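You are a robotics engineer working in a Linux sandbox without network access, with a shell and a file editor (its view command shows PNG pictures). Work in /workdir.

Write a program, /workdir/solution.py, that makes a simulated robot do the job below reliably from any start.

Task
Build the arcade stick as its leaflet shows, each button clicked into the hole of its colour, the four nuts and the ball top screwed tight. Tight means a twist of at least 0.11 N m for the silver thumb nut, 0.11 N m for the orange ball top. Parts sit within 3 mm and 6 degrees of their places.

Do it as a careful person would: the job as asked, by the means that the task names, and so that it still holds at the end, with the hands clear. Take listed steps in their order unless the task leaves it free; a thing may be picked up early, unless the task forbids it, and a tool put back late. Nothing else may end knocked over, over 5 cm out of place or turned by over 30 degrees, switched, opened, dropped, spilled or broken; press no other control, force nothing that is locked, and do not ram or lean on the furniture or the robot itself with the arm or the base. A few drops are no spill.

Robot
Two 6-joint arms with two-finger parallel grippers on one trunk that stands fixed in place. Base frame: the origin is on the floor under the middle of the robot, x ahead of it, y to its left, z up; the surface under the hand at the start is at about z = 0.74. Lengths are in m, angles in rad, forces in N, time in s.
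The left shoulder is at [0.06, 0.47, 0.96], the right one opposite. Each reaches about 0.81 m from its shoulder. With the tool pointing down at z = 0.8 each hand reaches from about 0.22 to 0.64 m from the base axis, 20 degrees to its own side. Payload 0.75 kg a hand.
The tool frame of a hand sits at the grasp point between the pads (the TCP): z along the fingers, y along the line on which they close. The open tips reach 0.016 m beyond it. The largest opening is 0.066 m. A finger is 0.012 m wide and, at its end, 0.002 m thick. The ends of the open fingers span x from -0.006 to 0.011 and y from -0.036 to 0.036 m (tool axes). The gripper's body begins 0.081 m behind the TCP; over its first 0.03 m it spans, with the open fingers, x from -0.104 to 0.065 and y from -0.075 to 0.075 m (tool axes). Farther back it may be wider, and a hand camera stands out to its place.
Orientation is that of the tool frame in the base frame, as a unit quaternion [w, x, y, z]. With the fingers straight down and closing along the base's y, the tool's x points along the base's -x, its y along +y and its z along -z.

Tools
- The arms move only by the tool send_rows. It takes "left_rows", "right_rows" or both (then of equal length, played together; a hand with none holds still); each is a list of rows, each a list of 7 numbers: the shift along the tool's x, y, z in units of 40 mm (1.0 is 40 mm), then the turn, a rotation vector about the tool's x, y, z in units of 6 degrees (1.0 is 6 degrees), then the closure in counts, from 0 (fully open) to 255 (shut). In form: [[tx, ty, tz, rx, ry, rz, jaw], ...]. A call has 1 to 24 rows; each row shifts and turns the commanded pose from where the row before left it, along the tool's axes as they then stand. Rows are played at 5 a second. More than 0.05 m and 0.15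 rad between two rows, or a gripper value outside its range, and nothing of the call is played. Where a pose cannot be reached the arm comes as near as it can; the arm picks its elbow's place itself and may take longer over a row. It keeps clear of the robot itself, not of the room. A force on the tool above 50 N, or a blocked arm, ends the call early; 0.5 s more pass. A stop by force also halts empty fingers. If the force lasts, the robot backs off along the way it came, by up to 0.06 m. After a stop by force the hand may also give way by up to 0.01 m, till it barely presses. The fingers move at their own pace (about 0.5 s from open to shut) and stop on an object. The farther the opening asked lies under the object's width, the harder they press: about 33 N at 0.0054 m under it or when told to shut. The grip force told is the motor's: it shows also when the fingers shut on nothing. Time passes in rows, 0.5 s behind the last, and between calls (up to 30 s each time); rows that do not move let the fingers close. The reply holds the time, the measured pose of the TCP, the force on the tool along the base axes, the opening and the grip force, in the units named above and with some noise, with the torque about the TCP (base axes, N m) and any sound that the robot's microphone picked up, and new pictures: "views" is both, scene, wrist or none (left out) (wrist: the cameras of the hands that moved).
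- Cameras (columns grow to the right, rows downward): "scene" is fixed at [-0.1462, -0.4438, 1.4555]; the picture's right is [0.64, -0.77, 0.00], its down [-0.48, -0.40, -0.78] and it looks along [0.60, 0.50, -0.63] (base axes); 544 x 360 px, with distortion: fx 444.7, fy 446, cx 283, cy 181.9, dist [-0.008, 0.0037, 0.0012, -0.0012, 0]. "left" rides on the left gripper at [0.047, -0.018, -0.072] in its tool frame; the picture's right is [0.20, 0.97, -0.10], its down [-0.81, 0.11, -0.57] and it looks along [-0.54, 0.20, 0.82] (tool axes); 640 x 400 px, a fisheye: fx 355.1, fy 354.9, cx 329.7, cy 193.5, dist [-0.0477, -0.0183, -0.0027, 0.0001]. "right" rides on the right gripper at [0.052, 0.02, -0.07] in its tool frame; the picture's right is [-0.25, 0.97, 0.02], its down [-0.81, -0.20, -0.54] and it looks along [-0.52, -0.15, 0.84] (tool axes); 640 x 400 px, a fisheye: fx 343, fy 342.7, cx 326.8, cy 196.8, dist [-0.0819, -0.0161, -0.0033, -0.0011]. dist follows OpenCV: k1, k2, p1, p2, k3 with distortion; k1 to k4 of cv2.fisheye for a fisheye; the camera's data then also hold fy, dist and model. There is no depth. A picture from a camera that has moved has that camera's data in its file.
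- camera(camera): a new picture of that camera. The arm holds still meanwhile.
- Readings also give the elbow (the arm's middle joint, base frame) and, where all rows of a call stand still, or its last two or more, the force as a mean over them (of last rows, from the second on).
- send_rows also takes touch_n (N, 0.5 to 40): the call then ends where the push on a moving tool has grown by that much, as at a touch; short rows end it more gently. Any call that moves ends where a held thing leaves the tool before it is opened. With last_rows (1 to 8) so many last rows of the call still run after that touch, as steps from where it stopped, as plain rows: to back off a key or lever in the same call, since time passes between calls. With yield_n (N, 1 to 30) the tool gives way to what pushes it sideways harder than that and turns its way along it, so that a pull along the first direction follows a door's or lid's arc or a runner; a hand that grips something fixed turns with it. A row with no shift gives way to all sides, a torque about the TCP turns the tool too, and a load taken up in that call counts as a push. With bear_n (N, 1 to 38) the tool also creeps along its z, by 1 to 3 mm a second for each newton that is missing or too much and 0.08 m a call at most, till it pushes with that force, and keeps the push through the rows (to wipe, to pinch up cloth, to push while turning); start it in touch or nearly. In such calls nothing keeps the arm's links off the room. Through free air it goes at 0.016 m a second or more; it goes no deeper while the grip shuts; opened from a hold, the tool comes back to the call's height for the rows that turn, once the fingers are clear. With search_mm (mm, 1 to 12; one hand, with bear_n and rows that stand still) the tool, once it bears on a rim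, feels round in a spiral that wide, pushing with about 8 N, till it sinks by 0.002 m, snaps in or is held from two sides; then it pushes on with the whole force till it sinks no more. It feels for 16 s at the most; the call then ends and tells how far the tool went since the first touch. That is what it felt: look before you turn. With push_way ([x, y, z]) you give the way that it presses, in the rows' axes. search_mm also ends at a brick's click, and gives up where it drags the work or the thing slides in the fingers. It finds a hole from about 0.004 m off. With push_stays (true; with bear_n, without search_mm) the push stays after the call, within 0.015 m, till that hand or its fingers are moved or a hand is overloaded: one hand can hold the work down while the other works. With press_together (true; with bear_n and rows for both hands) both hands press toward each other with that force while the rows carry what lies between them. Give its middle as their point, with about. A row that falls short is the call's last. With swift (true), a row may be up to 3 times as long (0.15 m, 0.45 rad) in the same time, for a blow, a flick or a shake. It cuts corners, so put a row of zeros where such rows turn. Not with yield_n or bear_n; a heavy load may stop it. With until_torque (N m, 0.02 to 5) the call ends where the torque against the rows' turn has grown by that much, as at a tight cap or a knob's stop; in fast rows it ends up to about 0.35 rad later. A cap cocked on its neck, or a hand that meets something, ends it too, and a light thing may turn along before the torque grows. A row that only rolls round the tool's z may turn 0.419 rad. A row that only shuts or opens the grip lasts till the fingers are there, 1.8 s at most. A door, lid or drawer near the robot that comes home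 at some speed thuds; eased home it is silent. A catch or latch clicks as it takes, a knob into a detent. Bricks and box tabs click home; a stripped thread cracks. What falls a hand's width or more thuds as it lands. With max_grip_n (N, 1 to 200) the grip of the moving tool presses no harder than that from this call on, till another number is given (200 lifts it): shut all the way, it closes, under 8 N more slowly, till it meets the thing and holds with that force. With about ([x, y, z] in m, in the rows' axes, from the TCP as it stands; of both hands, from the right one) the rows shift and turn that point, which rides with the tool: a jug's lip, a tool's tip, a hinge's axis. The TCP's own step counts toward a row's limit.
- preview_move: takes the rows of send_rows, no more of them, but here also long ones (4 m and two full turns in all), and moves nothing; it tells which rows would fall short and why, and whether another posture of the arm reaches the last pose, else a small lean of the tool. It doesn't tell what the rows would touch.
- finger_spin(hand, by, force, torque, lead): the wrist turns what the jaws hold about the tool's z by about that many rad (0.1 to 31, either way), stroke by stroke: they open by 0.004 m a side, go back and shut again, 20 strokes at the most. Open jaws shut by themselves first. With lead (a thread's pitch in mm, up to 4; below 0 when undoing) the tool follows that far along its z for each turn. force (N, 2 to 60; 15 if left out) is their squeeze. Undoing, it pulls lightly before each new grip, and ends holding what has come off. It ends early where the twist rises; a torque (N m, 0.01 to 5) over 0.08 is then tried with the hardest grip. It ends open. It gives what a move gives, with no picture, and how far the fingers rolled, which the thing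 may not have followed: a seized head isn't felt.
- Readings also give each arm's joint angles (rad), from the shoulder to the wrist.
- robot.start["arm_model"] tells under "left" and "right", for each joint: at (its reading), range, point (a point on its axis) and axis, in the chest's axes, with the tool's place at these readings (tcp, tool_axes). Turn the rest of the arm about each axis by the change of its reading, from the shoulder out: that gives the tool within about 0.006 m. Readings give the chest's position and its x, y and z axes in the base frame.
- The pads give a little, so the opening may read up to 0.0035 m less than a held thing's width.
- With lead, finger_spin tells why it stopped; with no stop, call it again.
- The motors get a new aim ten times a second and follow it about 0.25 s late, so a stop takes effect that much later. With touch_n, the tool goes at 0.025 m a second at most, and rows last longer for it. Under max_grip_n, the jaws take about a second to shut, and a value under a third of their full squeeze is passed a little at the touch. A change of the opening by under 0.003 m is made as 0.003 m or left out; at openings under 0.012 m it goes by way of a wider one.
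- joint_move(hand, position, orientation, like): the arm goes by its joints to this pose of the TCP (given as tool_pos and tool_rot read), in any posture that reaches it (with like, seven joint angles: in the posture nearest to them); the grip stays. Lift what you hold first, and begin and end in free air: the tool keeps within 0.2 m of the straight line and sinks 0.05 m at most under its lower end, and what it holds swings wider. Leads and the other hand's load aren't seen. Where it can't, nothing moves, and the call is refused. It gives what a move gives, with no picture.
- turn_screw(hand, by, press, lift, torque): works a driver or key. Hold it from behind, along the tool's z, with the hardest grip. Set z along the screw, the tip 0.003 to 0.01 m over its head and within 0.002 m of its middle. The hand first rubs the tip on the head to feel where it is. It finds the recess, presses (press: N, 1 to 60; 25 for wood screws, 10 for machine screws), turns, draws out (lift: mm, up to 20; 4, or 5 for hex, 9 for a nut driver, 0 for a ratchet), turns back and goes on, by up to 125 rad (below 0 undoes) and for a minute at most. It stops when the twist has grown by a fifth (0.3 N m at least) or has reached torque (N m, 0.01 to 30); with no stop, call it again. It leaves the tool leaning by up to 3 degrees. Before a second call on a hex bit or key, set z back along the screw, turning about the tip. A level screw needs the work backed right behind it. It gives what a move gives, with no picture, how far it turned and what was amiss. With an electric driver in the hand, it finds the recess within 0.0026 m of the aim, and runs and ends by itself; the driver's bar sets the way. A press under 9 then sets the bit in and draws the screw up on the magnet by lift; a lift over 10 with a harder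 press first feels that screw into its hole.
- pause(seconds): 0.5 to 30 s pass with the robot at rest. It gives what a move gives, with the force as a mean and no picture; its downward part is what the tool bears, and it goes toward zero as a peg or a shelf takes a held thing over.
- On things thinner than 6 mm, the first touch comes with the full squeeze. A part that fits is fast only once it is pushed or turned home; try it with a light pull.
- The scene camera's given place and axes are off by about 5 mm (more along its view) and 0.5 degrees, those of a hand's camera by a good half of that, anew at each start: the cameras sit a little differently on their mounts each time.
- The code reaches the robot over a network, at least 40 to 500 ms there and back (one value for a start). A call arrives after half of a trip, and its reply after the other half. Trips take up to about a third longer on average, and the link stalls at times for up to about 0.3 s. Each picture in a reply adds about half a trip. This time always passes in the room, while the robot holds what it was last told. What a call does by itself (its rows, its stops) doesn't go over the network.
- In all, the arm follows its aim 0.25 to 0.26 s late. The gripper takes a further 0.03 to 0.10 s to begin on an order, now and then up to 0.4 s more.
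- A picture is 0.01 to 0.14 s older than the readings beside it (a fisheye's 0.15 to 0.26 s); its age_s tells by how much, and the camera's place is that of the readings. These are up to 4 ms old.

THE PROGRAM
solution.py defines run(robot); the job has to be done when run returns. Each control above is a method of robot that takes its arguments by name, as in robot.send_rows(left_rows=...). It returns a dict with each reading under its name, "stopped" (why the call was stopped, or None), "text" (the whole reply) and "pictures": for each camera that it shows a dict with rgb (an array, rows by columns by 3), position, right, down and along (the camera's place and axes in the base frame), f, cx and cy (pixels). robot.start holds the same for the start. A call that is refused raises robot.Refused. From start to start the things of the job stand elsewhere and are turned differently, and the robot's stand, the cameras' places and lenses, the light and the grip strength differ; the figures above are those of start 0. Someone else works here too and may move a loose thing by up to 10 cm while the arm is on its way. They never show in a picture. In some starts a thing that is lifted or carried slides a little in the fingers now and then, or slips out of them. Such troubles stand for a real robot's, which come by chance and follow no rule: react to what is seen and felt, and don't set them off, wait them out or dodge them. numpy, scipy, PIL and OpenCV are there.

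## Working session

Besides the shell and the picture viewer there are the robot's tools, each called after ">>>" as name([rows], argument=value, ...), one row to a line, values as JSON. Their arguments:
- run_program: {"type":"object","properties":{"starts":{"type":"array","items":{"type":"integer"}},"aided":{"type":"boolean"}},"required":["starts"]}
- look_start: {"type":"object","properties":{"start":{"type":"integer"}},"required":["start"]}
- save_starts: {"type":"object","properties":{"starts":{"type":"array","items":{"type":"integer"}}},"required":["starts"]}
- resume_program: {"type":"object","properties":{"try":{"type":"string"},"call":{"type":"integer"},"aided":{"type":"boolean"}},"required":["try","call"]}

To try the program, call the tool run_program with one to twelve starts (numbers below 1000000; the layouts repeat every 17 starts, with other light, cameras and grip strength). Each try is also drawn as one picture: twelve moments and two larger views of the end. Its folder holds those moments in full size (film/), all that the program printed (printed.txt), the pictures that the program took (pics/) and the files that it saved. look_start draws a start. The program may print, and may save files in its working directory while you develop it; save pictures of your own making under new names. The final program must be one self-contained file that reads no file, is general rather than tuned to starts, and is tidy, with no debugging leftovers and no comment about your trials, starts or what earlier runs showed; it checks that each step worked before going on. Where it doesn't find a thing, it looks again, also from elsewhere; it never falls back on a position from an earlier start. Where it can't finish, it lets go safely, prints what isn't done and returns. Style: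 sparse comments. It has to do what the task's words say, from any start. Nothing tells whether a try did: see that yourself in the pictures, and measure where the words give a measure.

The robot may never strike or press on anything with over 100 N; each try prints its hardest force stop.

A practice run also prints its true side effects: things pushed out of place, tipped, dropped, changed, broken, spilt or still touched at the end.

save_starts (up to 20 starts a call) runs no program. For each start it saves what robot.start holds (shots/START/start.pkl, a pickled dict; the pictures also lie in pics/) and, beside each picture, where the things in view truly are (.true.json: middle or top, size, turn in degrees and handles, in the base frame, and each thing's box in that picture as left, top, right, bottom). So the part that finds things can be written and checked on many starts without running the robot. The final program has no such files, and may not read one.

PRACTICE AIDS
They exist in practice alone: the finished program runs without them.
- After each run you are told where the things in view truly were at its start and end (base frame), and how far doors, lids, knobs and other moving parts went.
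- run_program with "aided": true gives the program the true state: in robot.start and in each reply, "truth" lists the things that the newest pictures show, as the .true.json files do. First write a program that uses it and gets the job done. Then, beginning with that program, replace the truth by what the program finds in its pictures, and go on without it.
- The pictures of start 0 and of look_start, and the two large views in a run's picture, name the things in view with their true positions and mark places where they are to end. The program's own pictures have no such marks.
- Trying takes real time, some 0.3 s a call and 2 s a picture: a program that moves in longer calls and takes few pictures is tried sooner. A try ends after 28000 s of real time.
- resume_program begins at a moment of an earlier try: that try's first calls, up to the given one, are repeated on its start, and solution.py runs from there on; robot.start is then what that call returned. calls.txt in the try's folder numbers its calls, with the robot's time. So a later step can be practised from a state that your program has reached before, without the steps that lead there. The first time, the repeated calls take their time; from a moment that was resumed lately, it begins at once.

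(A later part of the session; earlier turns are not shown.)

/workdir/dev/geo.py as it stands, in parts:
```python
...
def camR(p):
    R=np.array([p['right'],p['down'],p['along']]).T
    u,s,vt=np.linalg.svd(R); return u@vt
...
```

View /workdir/v/b.png

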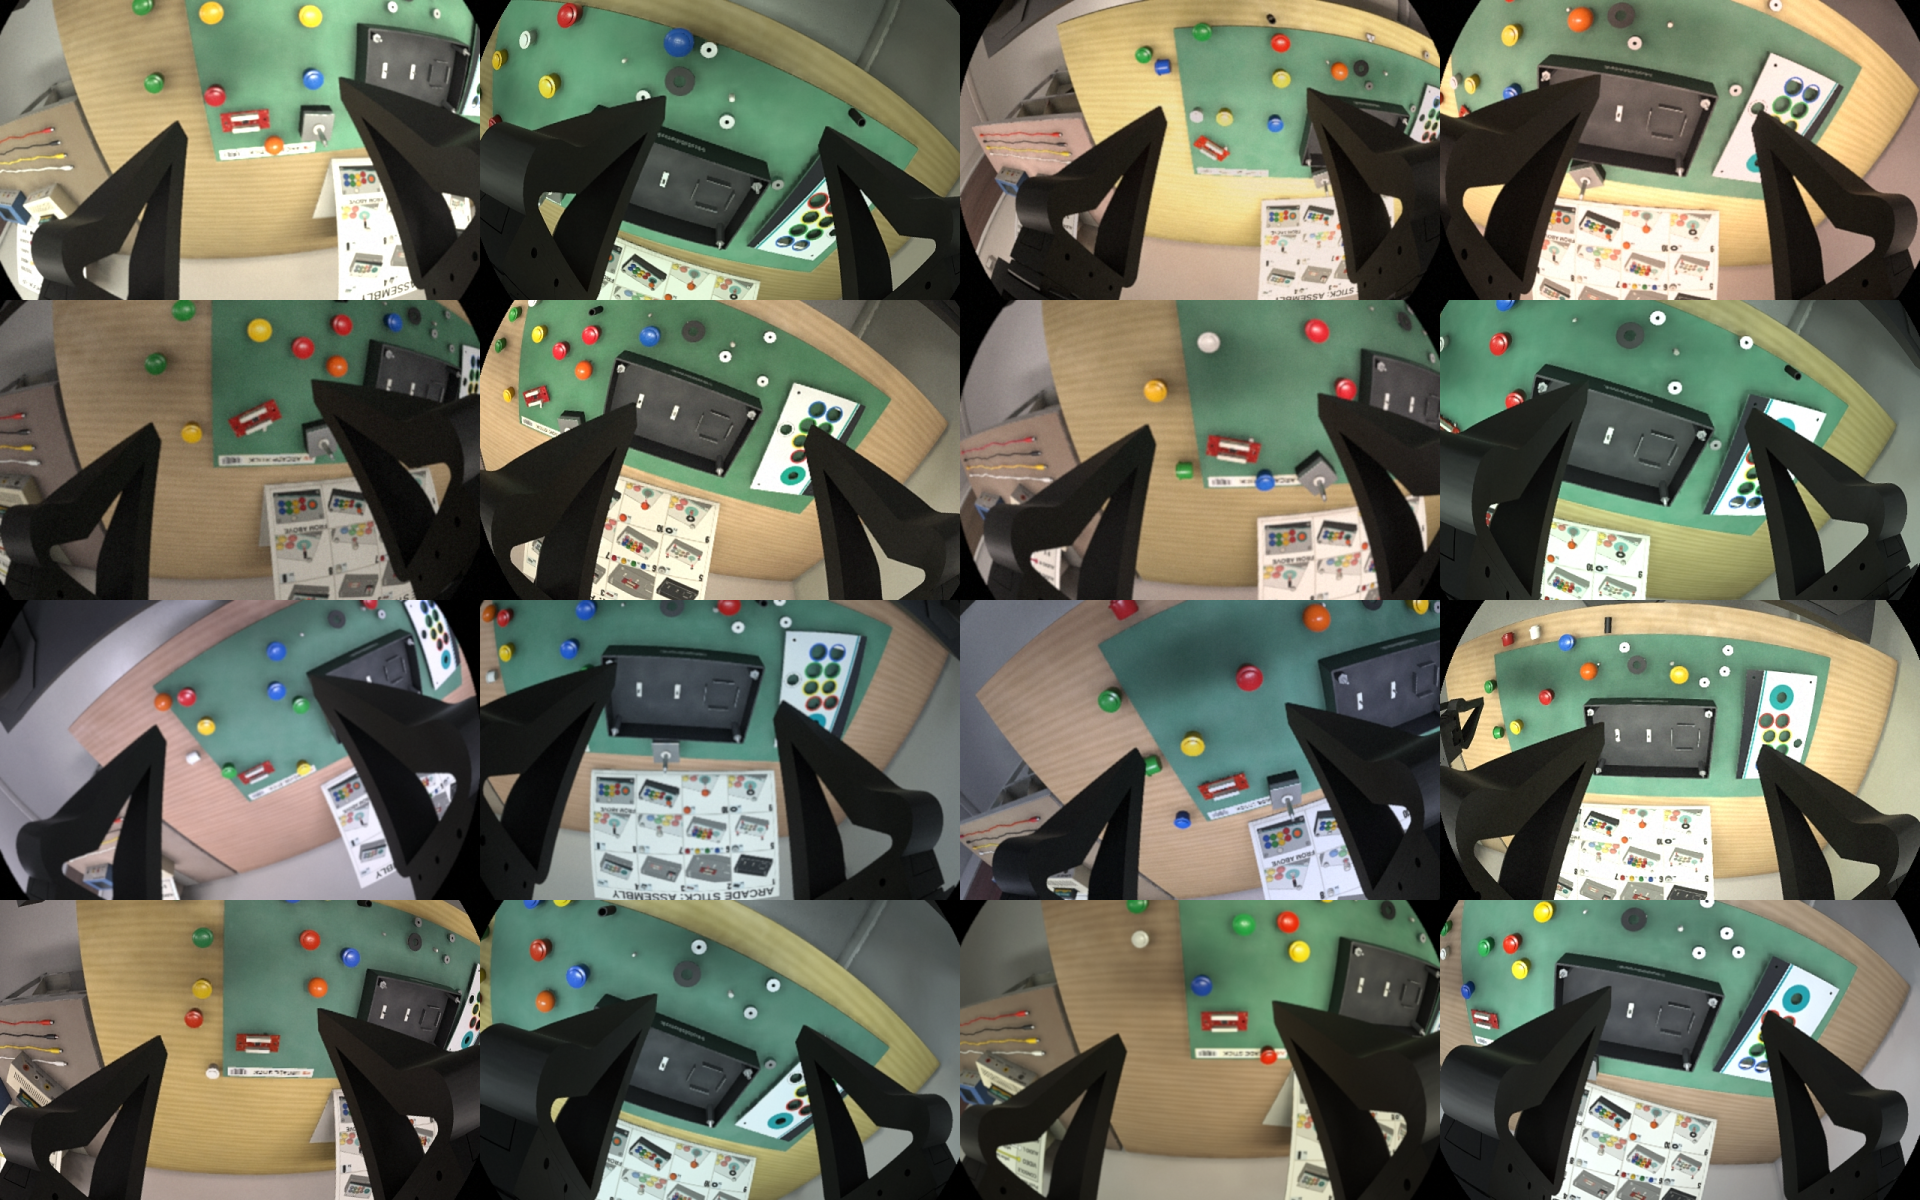

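```bash
cd /workdir && cat > dev/explib.py <<'E'
import numpy as np, pickle, time
from scipy.spatial.transform import Rotation as Rot
np.set_printoptions(precision=2,suppress=True,linewidth=200)
def q2R(q): return Rot.from_quat([q[1],q[2],q[3],q[0]]).as_matrix()
def rv(v): return Rot.from_rotvec(v).as_matrix()
def lg(R): return Rot.from_matrix(R).as_rotvec()
DOWN=np.diag([-1.,1,-1]); JI=[0,1,3,4,5,6]
def ori(yaw=0,pitch=0,roll=0): return Rot.from_euler('ZYX',[yaw,pitch,roll],degrees=True).as_matrix()@DOWN
LOG=[]
class Arm:
    def __init__(s,robot,h):
        s.robot=robot; s.h=h; m=robot.start['arm_model'][h]
        s.at=np.array(m['at'])[JI]; s.rng=np.array(m['range'])[JI]
        c=np.array([0,0,0.96])
        s.pt=np.array(m['point'])[JI]+c; s.ax=np.array(m['axis'])[JI]; s.ax/=np.linalg.norm(s.ax,axis=1)[:,None]
        s.tcp=np.array(m['tcp'])+c; s.R0=Rot.from_matrix(np.array(m['tool_axes']).T).as_matrix()
        s.read(robot.start); s.cp,s.cR=s.p.copy(),s.R.copy(); s.jaw=0
        pc=robot.start['pictures'][h]
        s.mp=s.R.T@(pc['position']-s.p); s.mR=s.R.T@np.array([pc['right'],pc['down'],pc['along']]).T
    def read(s,r):
        s.p=np.array(r[s.h+'_tool_pos']); s.R=q2R(r[s.h+'_tool_rot']); s.q=np.array(r[s.h+'_joint angles'])[JI]; s.r=r
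    def fk(s,q):
        R=np.eye(3);t=np.zeros(3);A=[];P=[]
        for a,p,d in zip(s.ax,s.pt,q-s.at):
            A.append(R@a);P.append(R@p+t); Q=rv(a*d); t=t+R@(p-Q@p); R=R@Q
        p=R@s.tcp+t; A=np.array(A)
        return p,R@s.R0,np.vstack([np.cross(A,p-np.array(P)).T,A.T])
    def ik(s,p,R,q=None):
        q=(s.q if q is None else q).copy()
        for i in range(60):
            p1,R1,J=s.fk(q); e=np.r_[p-p1,lg(R@R1.T)]
            if np.abs(e).max()<1e-5: return q
            d=np.linalg.solve(J.T@J+1e-5*np.eye(6),J.T@e); q=np.clip(q+d*min(1,.3/np.abs(d).max()),s.rng[:,0]+[.05,.05,.12,.05,.05,.05],s.rng[:,1]-.05)
        return None
    def go(s,p,R=None,jaw=None,step=0.04,hold=1,tag=None,**kw):
        R=s.cR if R is None else R; p=np.array(p,float)
        if jaw is not None: s.jaw=jaw
        if s.ik(p,R) is None: print('unreach',s.h,p,tag); return None
        v=lg(s.cR.T@R); n=int(max(1,np.ceil(np.linalg.norm(p-s.cp)/step),np.ceil(np.linalg.norm(v)/0.14)))
        rows=[list((s.cR@rv(v*i/n)).T@(p-s.cp)/n/0.04)+list(v/n/np.radians(6))+[s.jaw] for i in range(n)]+[[0]*6+[s.jaw]]*hold
        while len(rows)>24:
            s.robot.send_rows(**{s.h+'_rows':rows[:20]}); rows=rows[20:]
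        r=s.robot.send_rows(**{s.h+'_rows':rows},**kw); s.read(r); s.cp,s.cR=p,R
        if r['stopped'] or 'short' in r['text']: print(tag,r['text'].split('\n')[-1])
        LOG.append(dict(h=s.h,cp=p,cR=R,r={k:v for k,v in r.items() if k!='truth'},tag=tag))
        return r
    def look(s,X,dist,R,tag=None,up=0.2):
        d=R@s.mR@np.array([0,-np.sin(up),np.cos(up)])
        p=np.array(X)-d*dist-R@s.mp
        if s.ik(p,R) is None: print('unreach',tag); return
        if np.linalg.norm((p-s.cp)[:2])>0.02 and min(p[2],s.cp[2])<0.88:
            if s.cp[2]<0.88: s.go([*s.cp[:2],0.88],hold=0)
            if p[2]<0.88: s.go([*p[:2],0.88],R,hold=0)
        return s.go(p,R,views='wrist',tag=tag)
E
cat dev/explib.py > solution.py; cat >> solution.py <<'E'
def run(robot):
    L,Rr=Arm(robot,'left'),Arm(robot,'right'); T=robot.start['truth']
    g=lambda n,i=0:np.array([t for t in T if n in t['name']][i]['centre'])
    L.go([0.3,0.45,1.0],ori())
    rng=np.random.default_rng(0)
    case=np.array([0.535,0.08,0.76])
    for n,X in (('board',g('board')),('lever',g('lever')),('button',g('yellow',1)),('ball',np.array([0.485,-0.1,0.765])),('white',np.array([0.355,-0.17,0.76])),('nut',g('nut',1)),('sleeve',g('sleeve')),('washer',g('washer')),('posts',case+[0,-0.04,0.0])):
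        d={'lever':0.17,'posts':0.16}.get(n,0.135)
        Rr.look(X,d+0.01,ori(0,18),n)
        Rr.look(X,d+0.025,ori(20,-30),n,up=0.12)
        if n in('board','posts','lever'): Rr.look(X,d+0.025,ori(90,-25),n,up=0.12)
    for A,y0,y1 in ((Rr,-0.3,0.15),(L,-0.05,0.4)):
        for i in range(36):
            A.look([rng.uniform(.4,.55),y0+(y1-y0)*(i%12)/11,0.75],rng.uniform(.23,.36),ori(rng.uniform(-60,60)+(0 if i<24 else 90*(1 if A is Rr else -1)),rng.uniform(-20,25),rng.uniform(-15,15)),'rand')
        if A is Rr: Rr.go([0.3,-0.45,1.0],ori())
    L.look(g('panel'),0.25,ori(-90,18),'panel')
    L.look(g('panel'),0.25,ori(0,-35),'panel',up=0.1)
    L.look(g('panel'),0.25,ori(-90,-35),'panel',up=0.1)
    L.look(case+[0,0.07,0],0.17,ori(0,15),'seat')
    L.look(case,0.25,ori(0,18),'case')
    pickle.dump((dict(robot.start),LOG),open('log.pkl','wb'))
E
```

```text
(no output)
```

>>> run_program(starts=[0], aided=true)

```text
start 0: the program ran to its end; ended at 201 s after 99 calls; force stops 0; side effects: none; picture: runs/005_start0/film.png
truly, at the start (base frame, m): encoder board middle [0.571, -0.243, 0.762], turned 83.0 degrees; lever unit middle [0.647, -0.029, 0.789], turned -78.0 degrees; control panel middle [0.512, 0.344, 0.763], turned -5.0 degrees; shaft sleeve middle [0.394, 0.003, 0.764], turned 1.0 degrees; dust washer middle [0.368, 0.063, 0.757], turned -110.0 degrees; silver thumb nut middle [0.356, 0.27, 0.755], turned 30.0 degrees; silver thumb nut middle [0.312, -0.096, 0.755], turned -94.0 degrees; silver thumb nut middle [0.414, 0.096, 0.755], turned 57.0 degrees; silver thumb nut middle [0.396, 0.18, 0.755], turned -134.0 degrees; red arcade button middle [0.509, -0.362, 0.754], turned -25.0 degrees; red arcade button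 middle [0.43, -0.105, 0.762], turned -9.0 degrees; yellow arcade button middle [0.338, 0.166, 0.762], turned 128.0 degrees; yellow arcade button middle [0.41, -0.347, 0.754], turned 73.0 degrees; green arcade button middle [0.404, -0.063, 0.762], turned 76.0 degrees; green arcade button middle [0.307, -0.198, 0.762], turned -104.0 degrees; blue arcade button middle [0.45, -0.168, 0.762], turned 100.0 degrees
truly, at the end (base frame, m): encoder board middle [0.571, -0.243, 0.762], turned 83.0 degrees; lever unit middle [0.647, -0.029, 0.789], turned -78.0 degrees; control panel middle [0.512, 0.344, 0.763], turned -5.0 degrees; shaft sleeve middle [0.394, 0.003, 0.764], turned 1.0 degrees; dust washer middle [0.368, 0.063, 0.757], turned -110.0 degrees; silver thumb nut middle [0.356, 0.27, 0.755], turned 30.0 degrees; silver thumb nut middle [0.312, -0.096, 0.755], turned -94.0 degrees; silver thumb nut middle [0.414, 0.096, 0.755], turned 57.0 degrees; silver thumb nut middle [0.396, 0.18, 0.755], turned -134.0 degrees; red arcade button middle [0.509, -0.362, 0.754], turned -25.0 degrees; red arcade button middle [0.43, -0.105, 0.762], turned -9.0 degrees; yellow arcade button middle [0.338, 0.166, 0.762], turned 128.0 degrees; yellow arcade button middle [0.41, -0.347, 0.754], turned 73.0 degrees; green arcade button middle [0.404, -0.063, 0.762], turned 76.0 degrees; green arcade button middle [0.307, -0.198, 0.762], turned -104.0 degrees; blue arcade button middle [0.45, -0.168, 0.762], turned 100.0 degrees
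unreach board
unreach lever
unreach lever
button chest axes: [[1.0, 0.0, 0.0], [0.0, 1.0, 0.0], [0.0, 0.0, 1.0]]
unreach ball
unreach sleeve
unreach washer
unreach posts
unreach rand
unreach rand
unreach rand
unreach rand
unreach rand
unreach rand
unreach rand
unreach rand
unreach rand
unreach rand
unreach rand
unreach rand
unreach rand
unreach rand
unreach rand
unreach rand
rand chest axes: [[1.0, 0.0, 0.0], [0.0, 1.0, 0.0], [0.0, 0.0, 1.0]]
unreach rand
unreach rand
unreach rand
unreach rand
unreach rand
unreach rand
unreach rand
unreach rand
unreach rand
unreach rand
unreach rand
unreach rand
unreach rand
unreach seat
unreach case
```

```bash
cd /workdir && cat > dev/mont.py <<'E'
import cv2,numpy as np
def mont(ims,cols,out,labels=None,s=1):
    ims=[np.ascontiguousarray(cv2.resize(i,None,fx=s,fy=s,interpolation=cv2.INTER_CUBIC if s>1 else cv2.INTER_AREA)) for i in ims]
    H=max(i.shape[0] for i in ims);W=max(i.shape[1] for i in ims)
    ims=[cv2.copyMakeBorder(i,0,H-i.shape[0],0,W-i.shape[1],cv2.BORDER_CONSTANT) for i in ims]
    if labels:
        for i,l in zip(ims,labels): cv2.putText(i,str(l),(4,16),0,.55,(0,0,0),3);cv2.putText(i,str(l),(4,16),0,.55,(255,255,0),1)
    while len(ims)%cols: ims.append(ims[0]*0)
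    cv2.imwrite(out,np.vstack([np.hstack(ims[i:i+cols]) for i in range(0,len(ims),cols)])[...,::-1])
E
cd dev && python3 -c "
import pickle;from mont import *
S,L=pickle.load(open('../runs/005_start0/log.pkl','rb'))
for l in L:
  if 'short' in l['r']['text']: print([x for x in l['r']['text'].split('\n') if 'short' in x], [k for k in l['r'] if 'short' in k])
L=[l for l in L if l['r']['pictures'] and l['tag'] not in('rand','panel')]
mont([l['r']['pictures'][l['h']]['rgb'][20:250,205:445] for l in L],4,'../v/b.png',[l['tag'] for l in L],2)
"
```

```text
["right hand out of reach, approached as far as the arm can: row 2 (row 2: the arm can't take that pose from this posture; short by 0.021 m and 0.0 rad)"] []
['right hand out of reach, approached as far as the arm can: row 5 (row 5: the arm is stretched; short by 0.009 m and 0.07 rad)'] []
```

View /workdir/v/b.png

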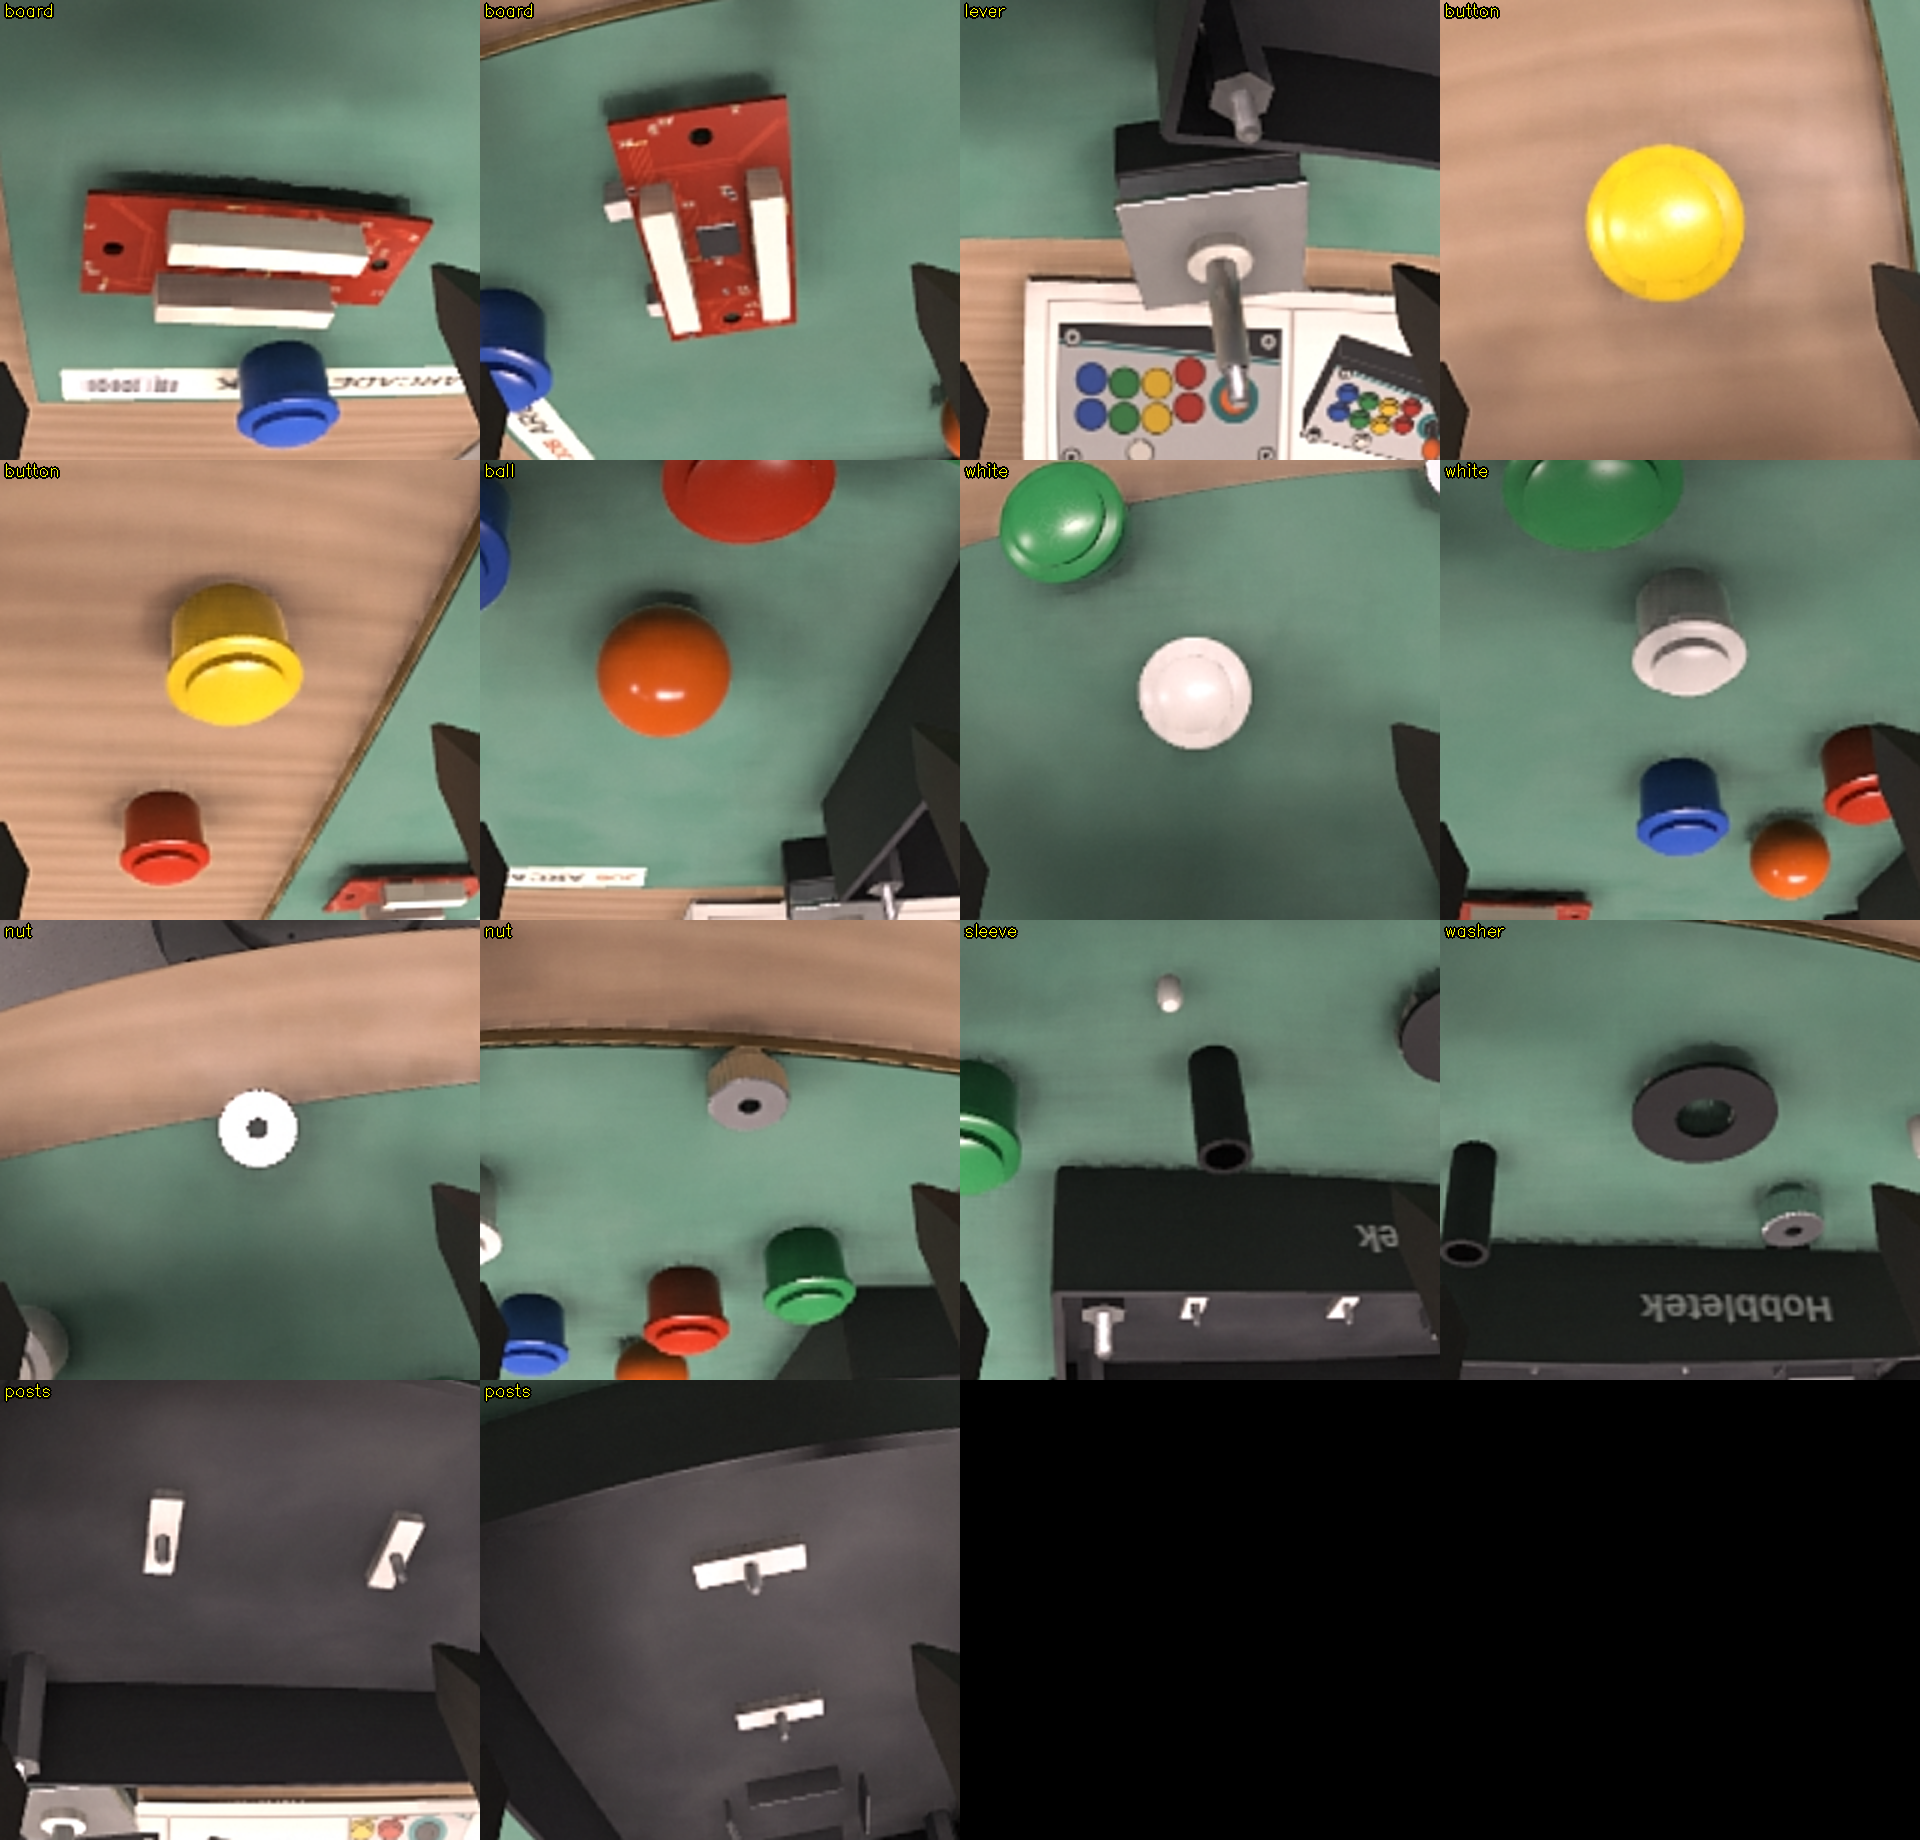

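```bash
cd /workdir/dev && python3 -c "
import pickle;from mont import *
S,L=pickle.load(open('../runs/005_start0/log.pkl','rb'))
L=[l for l in L if l['r']['pictures']]
print([(i,l['h'][0]) for i,l in enumerate(L) if l['tag']=='rand'])
L=[l for l in L if l['tag']=='panel']+[L[20],L[27],L[38]]
mont([l['r']['pictures'][l['h']]['rgb'] for l in L],2,'../v/b.png',[l['tag'] for l in L],1.4)
"
```

```text
[(14, 'r'), (15, 'r'), (16, 'r'), (17, 'r'), (18, 'r'), (19, 'r'), (20, 'r'), (21, 'r'), (22, 'r'), (23, 'r'), (24, 'r'), (25, 'r'), (26, 'r'), (27, 'r'), (28, 'r'), (29, 'r'), (30, 'r'), (31, 'r'), (32, 'r'), (33, 'l'), (34, 'l'), (35, 'l'), (36, 'l'), (37, 'l'), (38, 'l'), (39, 'l'), (40, 'l'), (41, 'l'), (42, 'l'), (43, 'l'), (44, 'l'), (45, 'l'), (46, 'l'), (47, 'l'), (48, 'l'), (49, 'l'), (50, 'l'), (51, 'l'), (52, 'l'), (53, 'l'), (54, 'l'), (55, 'l'), (56, 'l')]
```

View /workdir/v/b.png

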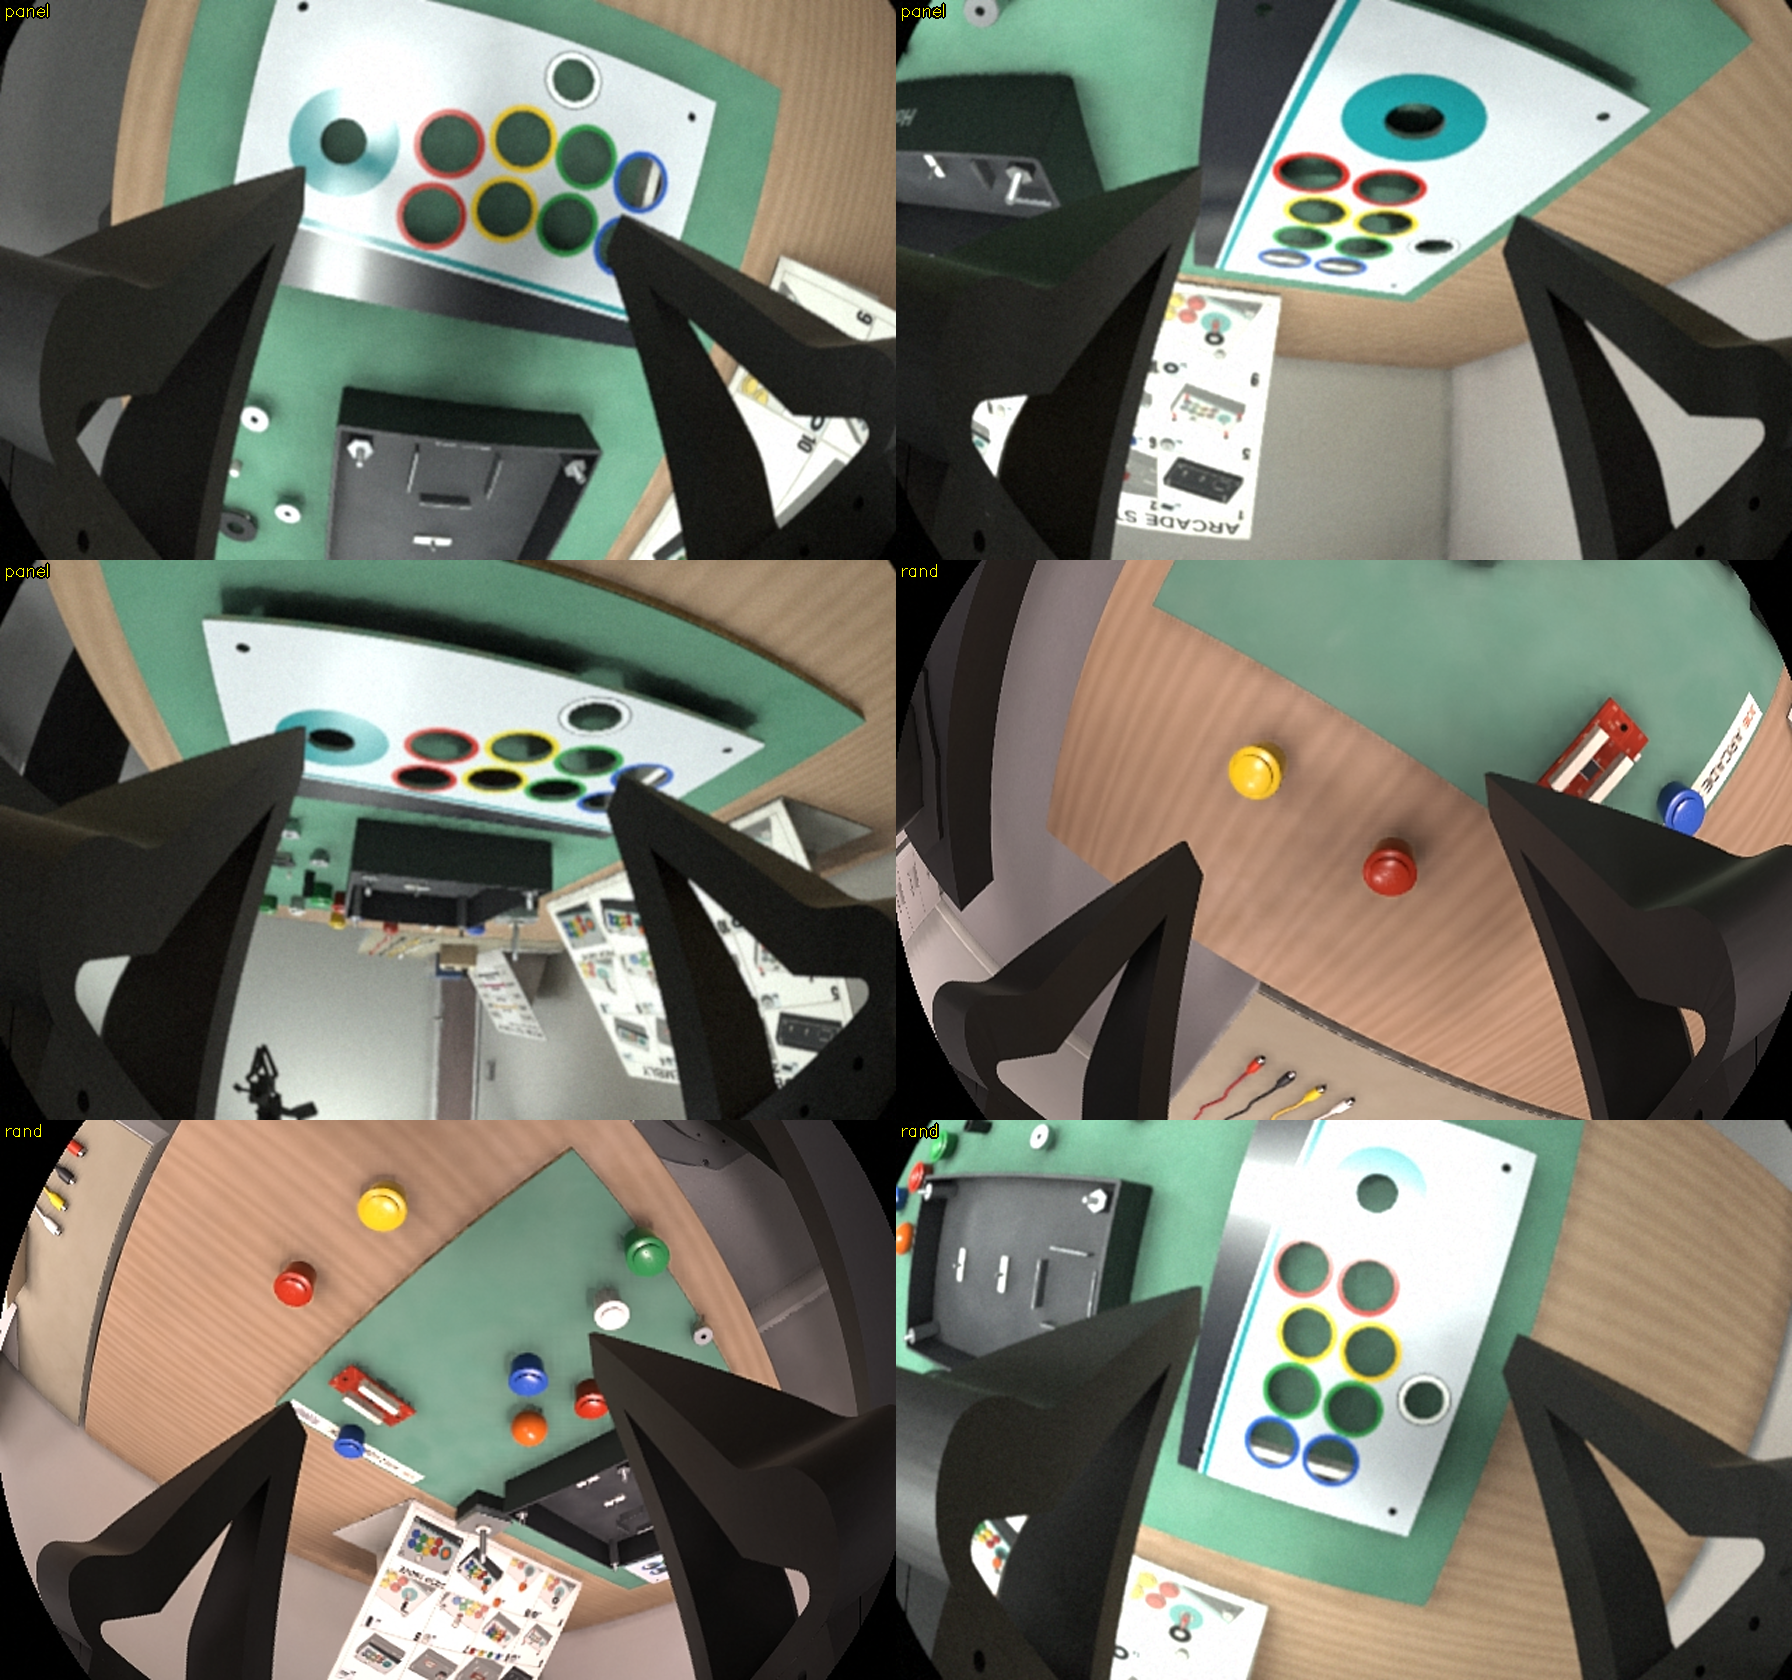

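```bash
cd /workdir/dev && python3 -c "
import pickle;from geo import *
d=pickle.load(open('../shots/0/start.pkl','rb'));p=d['pictures']['scene']
for u,v,z in ((725,505,.792),(948,645,.792),(1070,552,.792),(852,430,.792),(948,681,.748),(724,540,.748),(1137,1003,.748),(435,495,.748),(847,372,.74),(1190,545,.74),(728,632,.748),(858,720,.748)):
    r=camR(p)@[(u/3-.33-p['cx'])/p['f'],(v/3-.33-p['cy'])/p['fy'],1]; print(1000*(p['position']+r*(z-p['position'][2])/r[2]))
"
cd ..; cat dev/explib.py > solution.py; cat >> solution.py <<'E'
def run(robot):
    L,Rr=Arm(robot,'left'),Arm(robot,'right')
    Rr.go([0.3,-0.45,1.0],ori())
    L.go([0.485,0.11,0.88],ori(),jaw=240,views='wrist')
    L.go([0.485,0.11,0.79],ori(),views='both')
    for i in range(9):
        r=L.go(L.cp+[-0.012,0,0],hold=2)
        print((L.p-L.cp)*1000,L.p*1000,r['left_mean force'],r['left_moment'])
    L.go(L.cp+[0.04,0,0]);L.go(L.cp+[0,0,0.1],views='both')
E
```

```text
[458.57 192.42 792.  ]
[441.3 -47.6 792. ]
[587.93 -58.17 792.  ]
[609.22 181.95 792.  ]
[448.75 -44.63 748.  ]
[462.89 201.35 748.  ]
[ 303.95 -290.74  748.  ]
[345.33 441.76 748.  ]
[745.46 301.48 740.  ]
[ 718.87 -101.52  740.  ]
[382.36 119.43 748.  ]
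[374.89 -18.14 748.  ]
```

>>> run_program(starts=[0], aided=true)

```text
start 0: the program ran to its end; ended at 21 s after 14 calls; force stops 0; side effects: none; picture: runs/006_start0/film.png
truly, at the start (base frame, m): encoder board middle [0.571, -0.243, 0.762], turned 83.0 degrees; lever unit middle [0.647, -0.029, 0.789], turned -78.0 degrees; control panel middle [0.512, 0.344, 0.763], turned -5.0 degrees; shaft sleeve middle [0.394, 0.003, 0.764], turned 1.0 degrees; dust washer middle [0.368, 0.063, 0.757], turned -110.0 degrees; silver thumb nut middle [0.356, 0.27, 0.755], turned 30.0 degrees; silver thumb nut middle [0.312, -0.096, 0.755], turned -94.0 degrees; silver thumb nut middle [0.414, 0.096, 0.755], turned 57.0 degrees; silver thumb nut middle [0.396, 0.18, 0.755], turned -134.0 degrees; red arcade button middle [0.509, -0.362, 0.754], turned -25.0 degrees; red arcade button middle [0.43, -0.105, 0.762], turned -9.0 degrees; yellow arcade button middle [0.338, 0.166, 0.762], turned 128.0 degrees; yellow arcade button middle [0.41, -0.347, 0.754], turned 73.0 degrees; green arcade button middle [0.404, -0.063, 0.762], turned 76.0 degrees; green arcade button middle [0.307, -0.198, 0.762], turned -104.0 degrees; blue arcade button middle [0.45, -0.168, 0.762], turned 100.0 degrees
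truly, at the end (base frame, m): encoder board middle [0.571, -0.243, 0.762], turned 83.0 degrees; lever unit middle [0.647, -0.029, 0.789], turned -78.0 degrees; control panel middle [0.512, 0.344, 0.763], turned -5.0 degrees; shaft sleeve middle [0.393, 0.003, 0.764], turned 1.0 degrees; dust washer middle [0.368, 0.063, 0.757], turned -110.0 degrees; silver thumb nut middle [0.356, 0.27, 0.755], turned 30.0 degrees; silver thumb nut middle [0.312, -0.096, 0.755], turned -94.0 degrees; silver thumb nut middle [0.377, 0.091, 0.755], turned 78.0 degrees; silver thumb nut middle [0.363, 0.177, 0.755], turned -148.0 degrees; red arcade button middle [0.509, -0.362, 0.754], turned -25.0 degrees; red arcade button middle [0.43, -0.105, 0.762], turned -9.0 degrees; yellow arcade button middle [0.338, 0.166, 0.762], turned 128.0 degrees; yellow arcade button middle [0.41, -0.347, 0.754], turned 73.0 degrees; green arcade button middle [0.404, -0.063, 0.762], turned 76.0 degrees; green arcade button middle [0.307, -0.198, 0.762], turned -104.0 degrees; blue arcade button middle [0.45, -0.168, 0.762], turned 100.0 degrees
[ -1.3   1.8 -10. ] [471.7 111.8 780. ] [10.14, -7.81, -3.85] [0.06, 0.07, -0.08]
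[ 0.4  1.9 -9.4] [461.4 111.9 780.6] [10.67, -8.21, -4.12] [0.01, 0.12, -0.1]
[ 9.8  5.  -6. ] [458.8 115.  784. ] [14.68, -9.0, -5.0] [-0.02, 0.11, -0.14]
[10.   5.8 -4.9] [447.  115.8 785.1] [13.21, -7.42, -2.49] [0.1, 0.18, 0.04]
[13.2  8.9 -3.4] [438.2 118.9 786.6] [13.79, -6.74, -2.31] [0.07, 0.14, 0.02]
[13.   9.4 -2.8] [426.  119.4 787.2] [13.23, -5.96, -1.78] [0.02, 0.12, 0.02]
[13.8  8.8 -2.9] [414.8 118.8 787.1] [12.54, -5.37, -1.96] [0.04, 0.12, 0.0]
[11.3  6.5 -2.6] [400.3 116.5 787.4] [11.21, -6.35, -2.11] [0.07, 0.12, -0.03]
[20.4  8.4 -2. ] [397.4 118.4 788. ] [16.49, -9.71, -5.26] [0.16, 0.19, 0.15]
```

```bash
cd /workdir/dev && cat > fr.py <<'E'
import pickle,types
from explib import *
S,LG=pickle.load(open('../runs/005_start0/log.pkl','rb'))
rb=types.SimpleNamespace(start=S)
for h in('left','right'):
    A=Arm(rb,h); E=[];T=[];D=[];FE=[]; qp=A.q
    for l in LG:
        if l['h']!=h: continue
        r=l['r']
        if 'short' in r['text']: break
        A.read(r); p,R,J=A.fk(A.q); FE.append(np.r_[(p-A.p)*1000,np.degrees(lg(R@A.R.T))])
        q=A.ik(A.p,A.R); qc=A.ik(l['cp'],l['cR'])
        E.append(qc-q); T.append(J.T@np.r_[r[h+'_force'],r[h+'_moment']]); D.append(q-qp); qp=q
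    E,T,D=map(np.array,(E,T,D))
    print(h,'fk err',np.abs(FE).max(0))
    for j in range(6):
        a=np.polyfit(E[:,j],T[:,j],1); print(j,'kp',a,'res',np.std(T[:,j]-np.polyval(a,E[:,j])).round(3),'e+',(E[D[:,j]>.03,j]*1000).mean().round(1),(E[D[:,j]>.03,j]*1000).std().round(1),'e-',(E[D[:,j]<-.03,j]*1000).mean().round(1),(E[D[:,j]<-.03,j]*1000).std().round(1),'t+',T[D[:,j]>.03,j].mean().round(2),'t-',T[D[:,j]<-.03,j].mean().round(2))
E
python3 fr.py 2>&1 | grep -v Warn
```

```text
left fk err [0.5  0.67 0.56 0.15 0.16 0.14]
0 kp [-57.78   0.13] res 0.431 e+ 3.7 2.3 e- 0.3 3.3 t+ -0.3 t- 0.3
1 kp [28.19  0.38] res 0.56 e+ 8.7 5.7 e- -6.2 8.3 t+ 0.6 t- 0.2
2 kp [-184.74   -0.95] res 1.746 e+ -2.2 6.9 e- -13.9 7.5 t+ -1.52 t- 2.74
3 kp [-4.05  0.  ] res 0.185 e+ -13.4 4.6 e- -14.2 8.2 t+ 0.04 t- 0.04
4 kp [35.25  0.21] res 1.591 e+ 5.7 5.2 e- 2.0 5.3 t+ 1.13 t- -0.33
5 kp [-5.12  0.06] res 0.083 e+ 10.5 6.4 e- 3.7 6.4 t+ -0.08 t- 0.09
right fk err [0.59 0.7  0.78 0.18 0.14 0.1 ]
0 kp [-34.96   0.09] res 0.423 e+ 3.7 1.7 e- -1.7 1.1 t+ -0.08 t- 0.26
1 kp [-85.31  -0.38] res 1.31 e+ 6.0 4.2 e- -17.2 5.9 t+ -0.82 t- 1.23
2 kp [-143.24   -0.13] res 0.994 e+ 8.5 2.6 e- -16.4 6.5 t+ -1.68 t- 2.19
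3 kp [-1.03  0.03] res 0.15 e+ -10.7 2.2 e- -15.4 12.9 t+ 0.07 t- 0.04
4 kp [20.86  0.09] res 1.213 e+ 4.6 5.6 e- -0.0 6.2 t+ 0.32 t- 0.07
5 kp [-3.24  0.03] res 0.062 e+ 8.1 4.9 e- 3.2 13.5 t+ -0.06 t- 0.08
```

>>> save_starts(starts=[17,34,51,28,45,62,20,37,1000,54321])

```text
shots/17: start.pkl, pics/000_scene.true.json, pics/000_right.true.json, pics/000_left.true.json
shots/34: start.pkl, pics/000_scene.true.json, pics/000_right.true.json, pics/000_left.true.json
shots/51: start.pkl, pics/000_scene.true.json, pics/000_right.true.json, pics/000_left.true.json
shots/28: start.pkl, pics/000_scene.true.json, pics/000_right.true.json, pics/000_left.true.json
shots/45: start.pkl, pics/000_scene.true.json, pics/000_right.true.json, pics/000_left.true.json
shots/62: start.pkl, pics/000_scene.true.json, pics/000_right.true.json, pics/000_left.true.json
shots/20: start.pkl, pics/000_scene.true.json, pics/000_right.true.json, pics/000_left.true.json
shots/37: start.pkl, pics/000_scene.true.json, pics/000_right.true.json, pics/000_left.true.json
shots/1000: start.pkl, pics/000_scene.true.json, pics/000_right.true.json, pics/000_left.true.json
shots/54321: start.pkl, pics/000_scene.true.json, pics/000_right.true.json, pics/000_left.true.json
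```

```bash
cd /workdir && python3 -c "
import json
for i in (0,17,34,51,11,28,45,62,3,20,37):
    d=json.load(open(f'shots/{i}/pics/000_scene.true.json'))['things']
    print(i,d[2]['size'][0],' '.join('%s(%d,%d,%d|%d%s)'%(t['name'][:3],*[1000*x for x in t['centre']],t['yaw'],' T%d'%t['tilt'] if t['tilt'] else '') for t in d[:11]))
"
```

```text
0 0.248 enc(571,-243,762|83) lev(647,-29,789|-78) con(512,344,763|-5) sha(394,3,764|1) dus(368,63,757|-110) sil(356,270,755|30) sil(312,-96,755|-94) sil(414,96,755|57) sil(396,180,755|-134) red(509,-362,754|-25) red(430,-105,762|-9)
17 0.248 enc(571,-243,762|83) lev(647,-29,789|-78) con(512,344,763|-5) sha(394,3,764|1) dus(368,63,757|-110) sil(356,270,755|30) sil(312,-96,755|-94) sil(414,96,755|57) sil(396,180,755|-134) red(509,-362,754|-25) red(430,-105,762|-9)
34 0.248 enc(571,-243,762|83) lev(647,-29,789|-78) con(512,344,763|-5) sha(394,3,764|1) dus(368,63,757|-110) sil(356,270,755|30) sil(312,-96,755|-94) sil(414,96,755|57) sil(396,180,755|-134) red(509,-362,754|-25) red(430,-105,762|-9)
51 0.248 enc(571,-243,762|83) lev(647,-29,789|-78) con(512,344,763|-5) sha(394,3,764|1) dus(368,63,757|-110) sil(356,270,755|30) sil(312,-96,755|-94) sil(414,96,755|57) sil(396,180,755|-134) red(509,-362,754|-25) red(430,-105,762|-9)
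11 0.232 enc(569,-17,753|-83) lev(596,76,779|91) con(404,506,755|10) sha(262,163,739|96 T90) dus(328,225,749|95) sil(277,373,747|-161) sil(299,201,747|-101) sil(315,375,747|-89) sil(341,345,747|-173) red(281,-58,748|96 T84) red(400,51,754|-133)
28 0.232 enc(569,-17,753|-83) lev(596,76,779|91) con(404,506,755|10) sha(263,163,739|97 T90) dus(328,225,749|95) sil(277,373,747|-161) sil(299,201,747|-101) sil(315,375,747|-89) sil(341,345,747|-173) red(273,-59,748|97 T84) red(400,51,754|-133)
45 0.232 enc(569,-17,753|-83) lev(596,76,779|91) con(404,506,755|10) sha(266,163,739|97 T90) dus(328,225,749|95) sil(277,373,747|-161) sil(299,201,747|-101) sil(315,375,747|-89) sil(341,345,747|-173) red(273,-59,748|97 T84) red(400,51,754|-133)
62 0.232 enc(569,-17,753|-83) lev(596,76,779|91) con(404,506,755|10) sha(263,163,739|97 T90) dus(328,225,749|95) sil(277,373,747|-161) sil(299,201,747|-101) sil(315,375,747|-89) sil(341,345,747|-173) red(281,-58,748|96 T84) red(400,51,754|-133)
3 0.233 enc(552,-181,750|-135) lev(642,69,776|112) con(521,374,752|173) sha(293,-42,745|-6) dus(379,121,746|-109) sil(319,142,738|-96 T90) sil(332,306,737|-150) sil(462,282,744|-35) sil(413,142,744|166) red(500,-297,743|167) red(332,-32,751|-50)
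20 0.233 enc(552,-181,750|-135) lev(642,69,776|112) con(521,374,752|173) sha(293,-42,745|-6) dus(379,121,746|-109) sil(316,142,738|-96 T90) sil(332,306,737|-150) sil(462,282,744|-35) sil(413,142,744|166) red(500,-297,743|167) red(332,-32,751|-50)
37 0.233 enc(552,-181,750|-135) lev(642,69,776|112) con(521,374,752|173) sha(293,-42,745|-6) dus(379,121,746|-109) sil(318,142,738|-96 T90) sil(332,306,737|-150) sil(462,282,744|-35) sil(413,142,744|166) red(500,-297,743|167) red(332,-32,751|-50)
```

```bash
cd /workdir; cat dev/explib.py > solution.py; cat >> solution.py <<'E'
def run(robot):
    t0=time.time()
    L,Rr=Arm(robot,'left'),Arm(robot,'right')
    def jm(A,p,R):
        q=A.ik(np.array(p),R); x,y,z,w=Rot.from_matrix(R).as_quat(); c=A.r['clock']
        r=robot.joint_move(hand=A.h,position=list(map(float,p)),orientation=[w,x,y,z],like=[float(v) for v in np.insert(q,2,0)])
        A.read(r); A.cp,A.cR=np.array(p),R
        LOG.append(dict(h=A.h,cp=A.cp,cR=R,r={k:v for k,v in r.items() if k!='truth'},tag='jm'))
    jm(L,[0.28,0.4,0.99],ori(0,10)); jm(Rr,[0.28,-0.32,0.98],ori(0,10))
    PR=[(.28,-.32,.98,0,10,0),(.44,-.33,.98,0,0,0),(.53,-.2,.97,0,-10,0),(.42,-.06,.96,10,0,0),(.27,-.05,.98,0,10,0),(.4,-.12,.95,-70,0,0),(.33,-.22,.88,25,-25,0),(.33,-.27,.96,85,-5,0),(.53,-.3,.94,90,0,0),(.52,-.06,.93,80,-15,-15)]
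    PL=[(.28,.4,.99,0,10,0),(.44,.38,.98,0,0,0),(.53,.22,.97,-10,-10,0),(.43,.1,.96,-10,0,0),(.27,.12,.98,0,10,0),(.45,.2,.95,70,0,0),(.33,.3,.88,-20,-25,0),(.35,.33,.96,-85,-5,0),(.5,.48,.94,-90,0,0),(.52,.2,.93,-80,-10,15)]
    for A,P in((Rr,PR),(L,PL)):
        for p in P: A.go(p[:3],ori(*p[3:]),views='wrist',tag='survey',hold=1)
        if A is Rr: A.go((.36,-.25,.9),ori(60,10),jaw=128,views='wrist',tag='finger',hold=2)
        else: A.go((.36,.25,.9),ori(-80,10),jaw=128,views='wrist',tag='finger',hold=2)
        A.go(A.cp,jaw=220,views='wrist',tag='finger')
        A.go(A.cp,jaw=0,views='wrist',tag='finger')
    pickle.dump((dict(robot.start),LOG),open('log.pkl','wb'))
    print(time.time()-t0)
E
```

```text
(no output)
```

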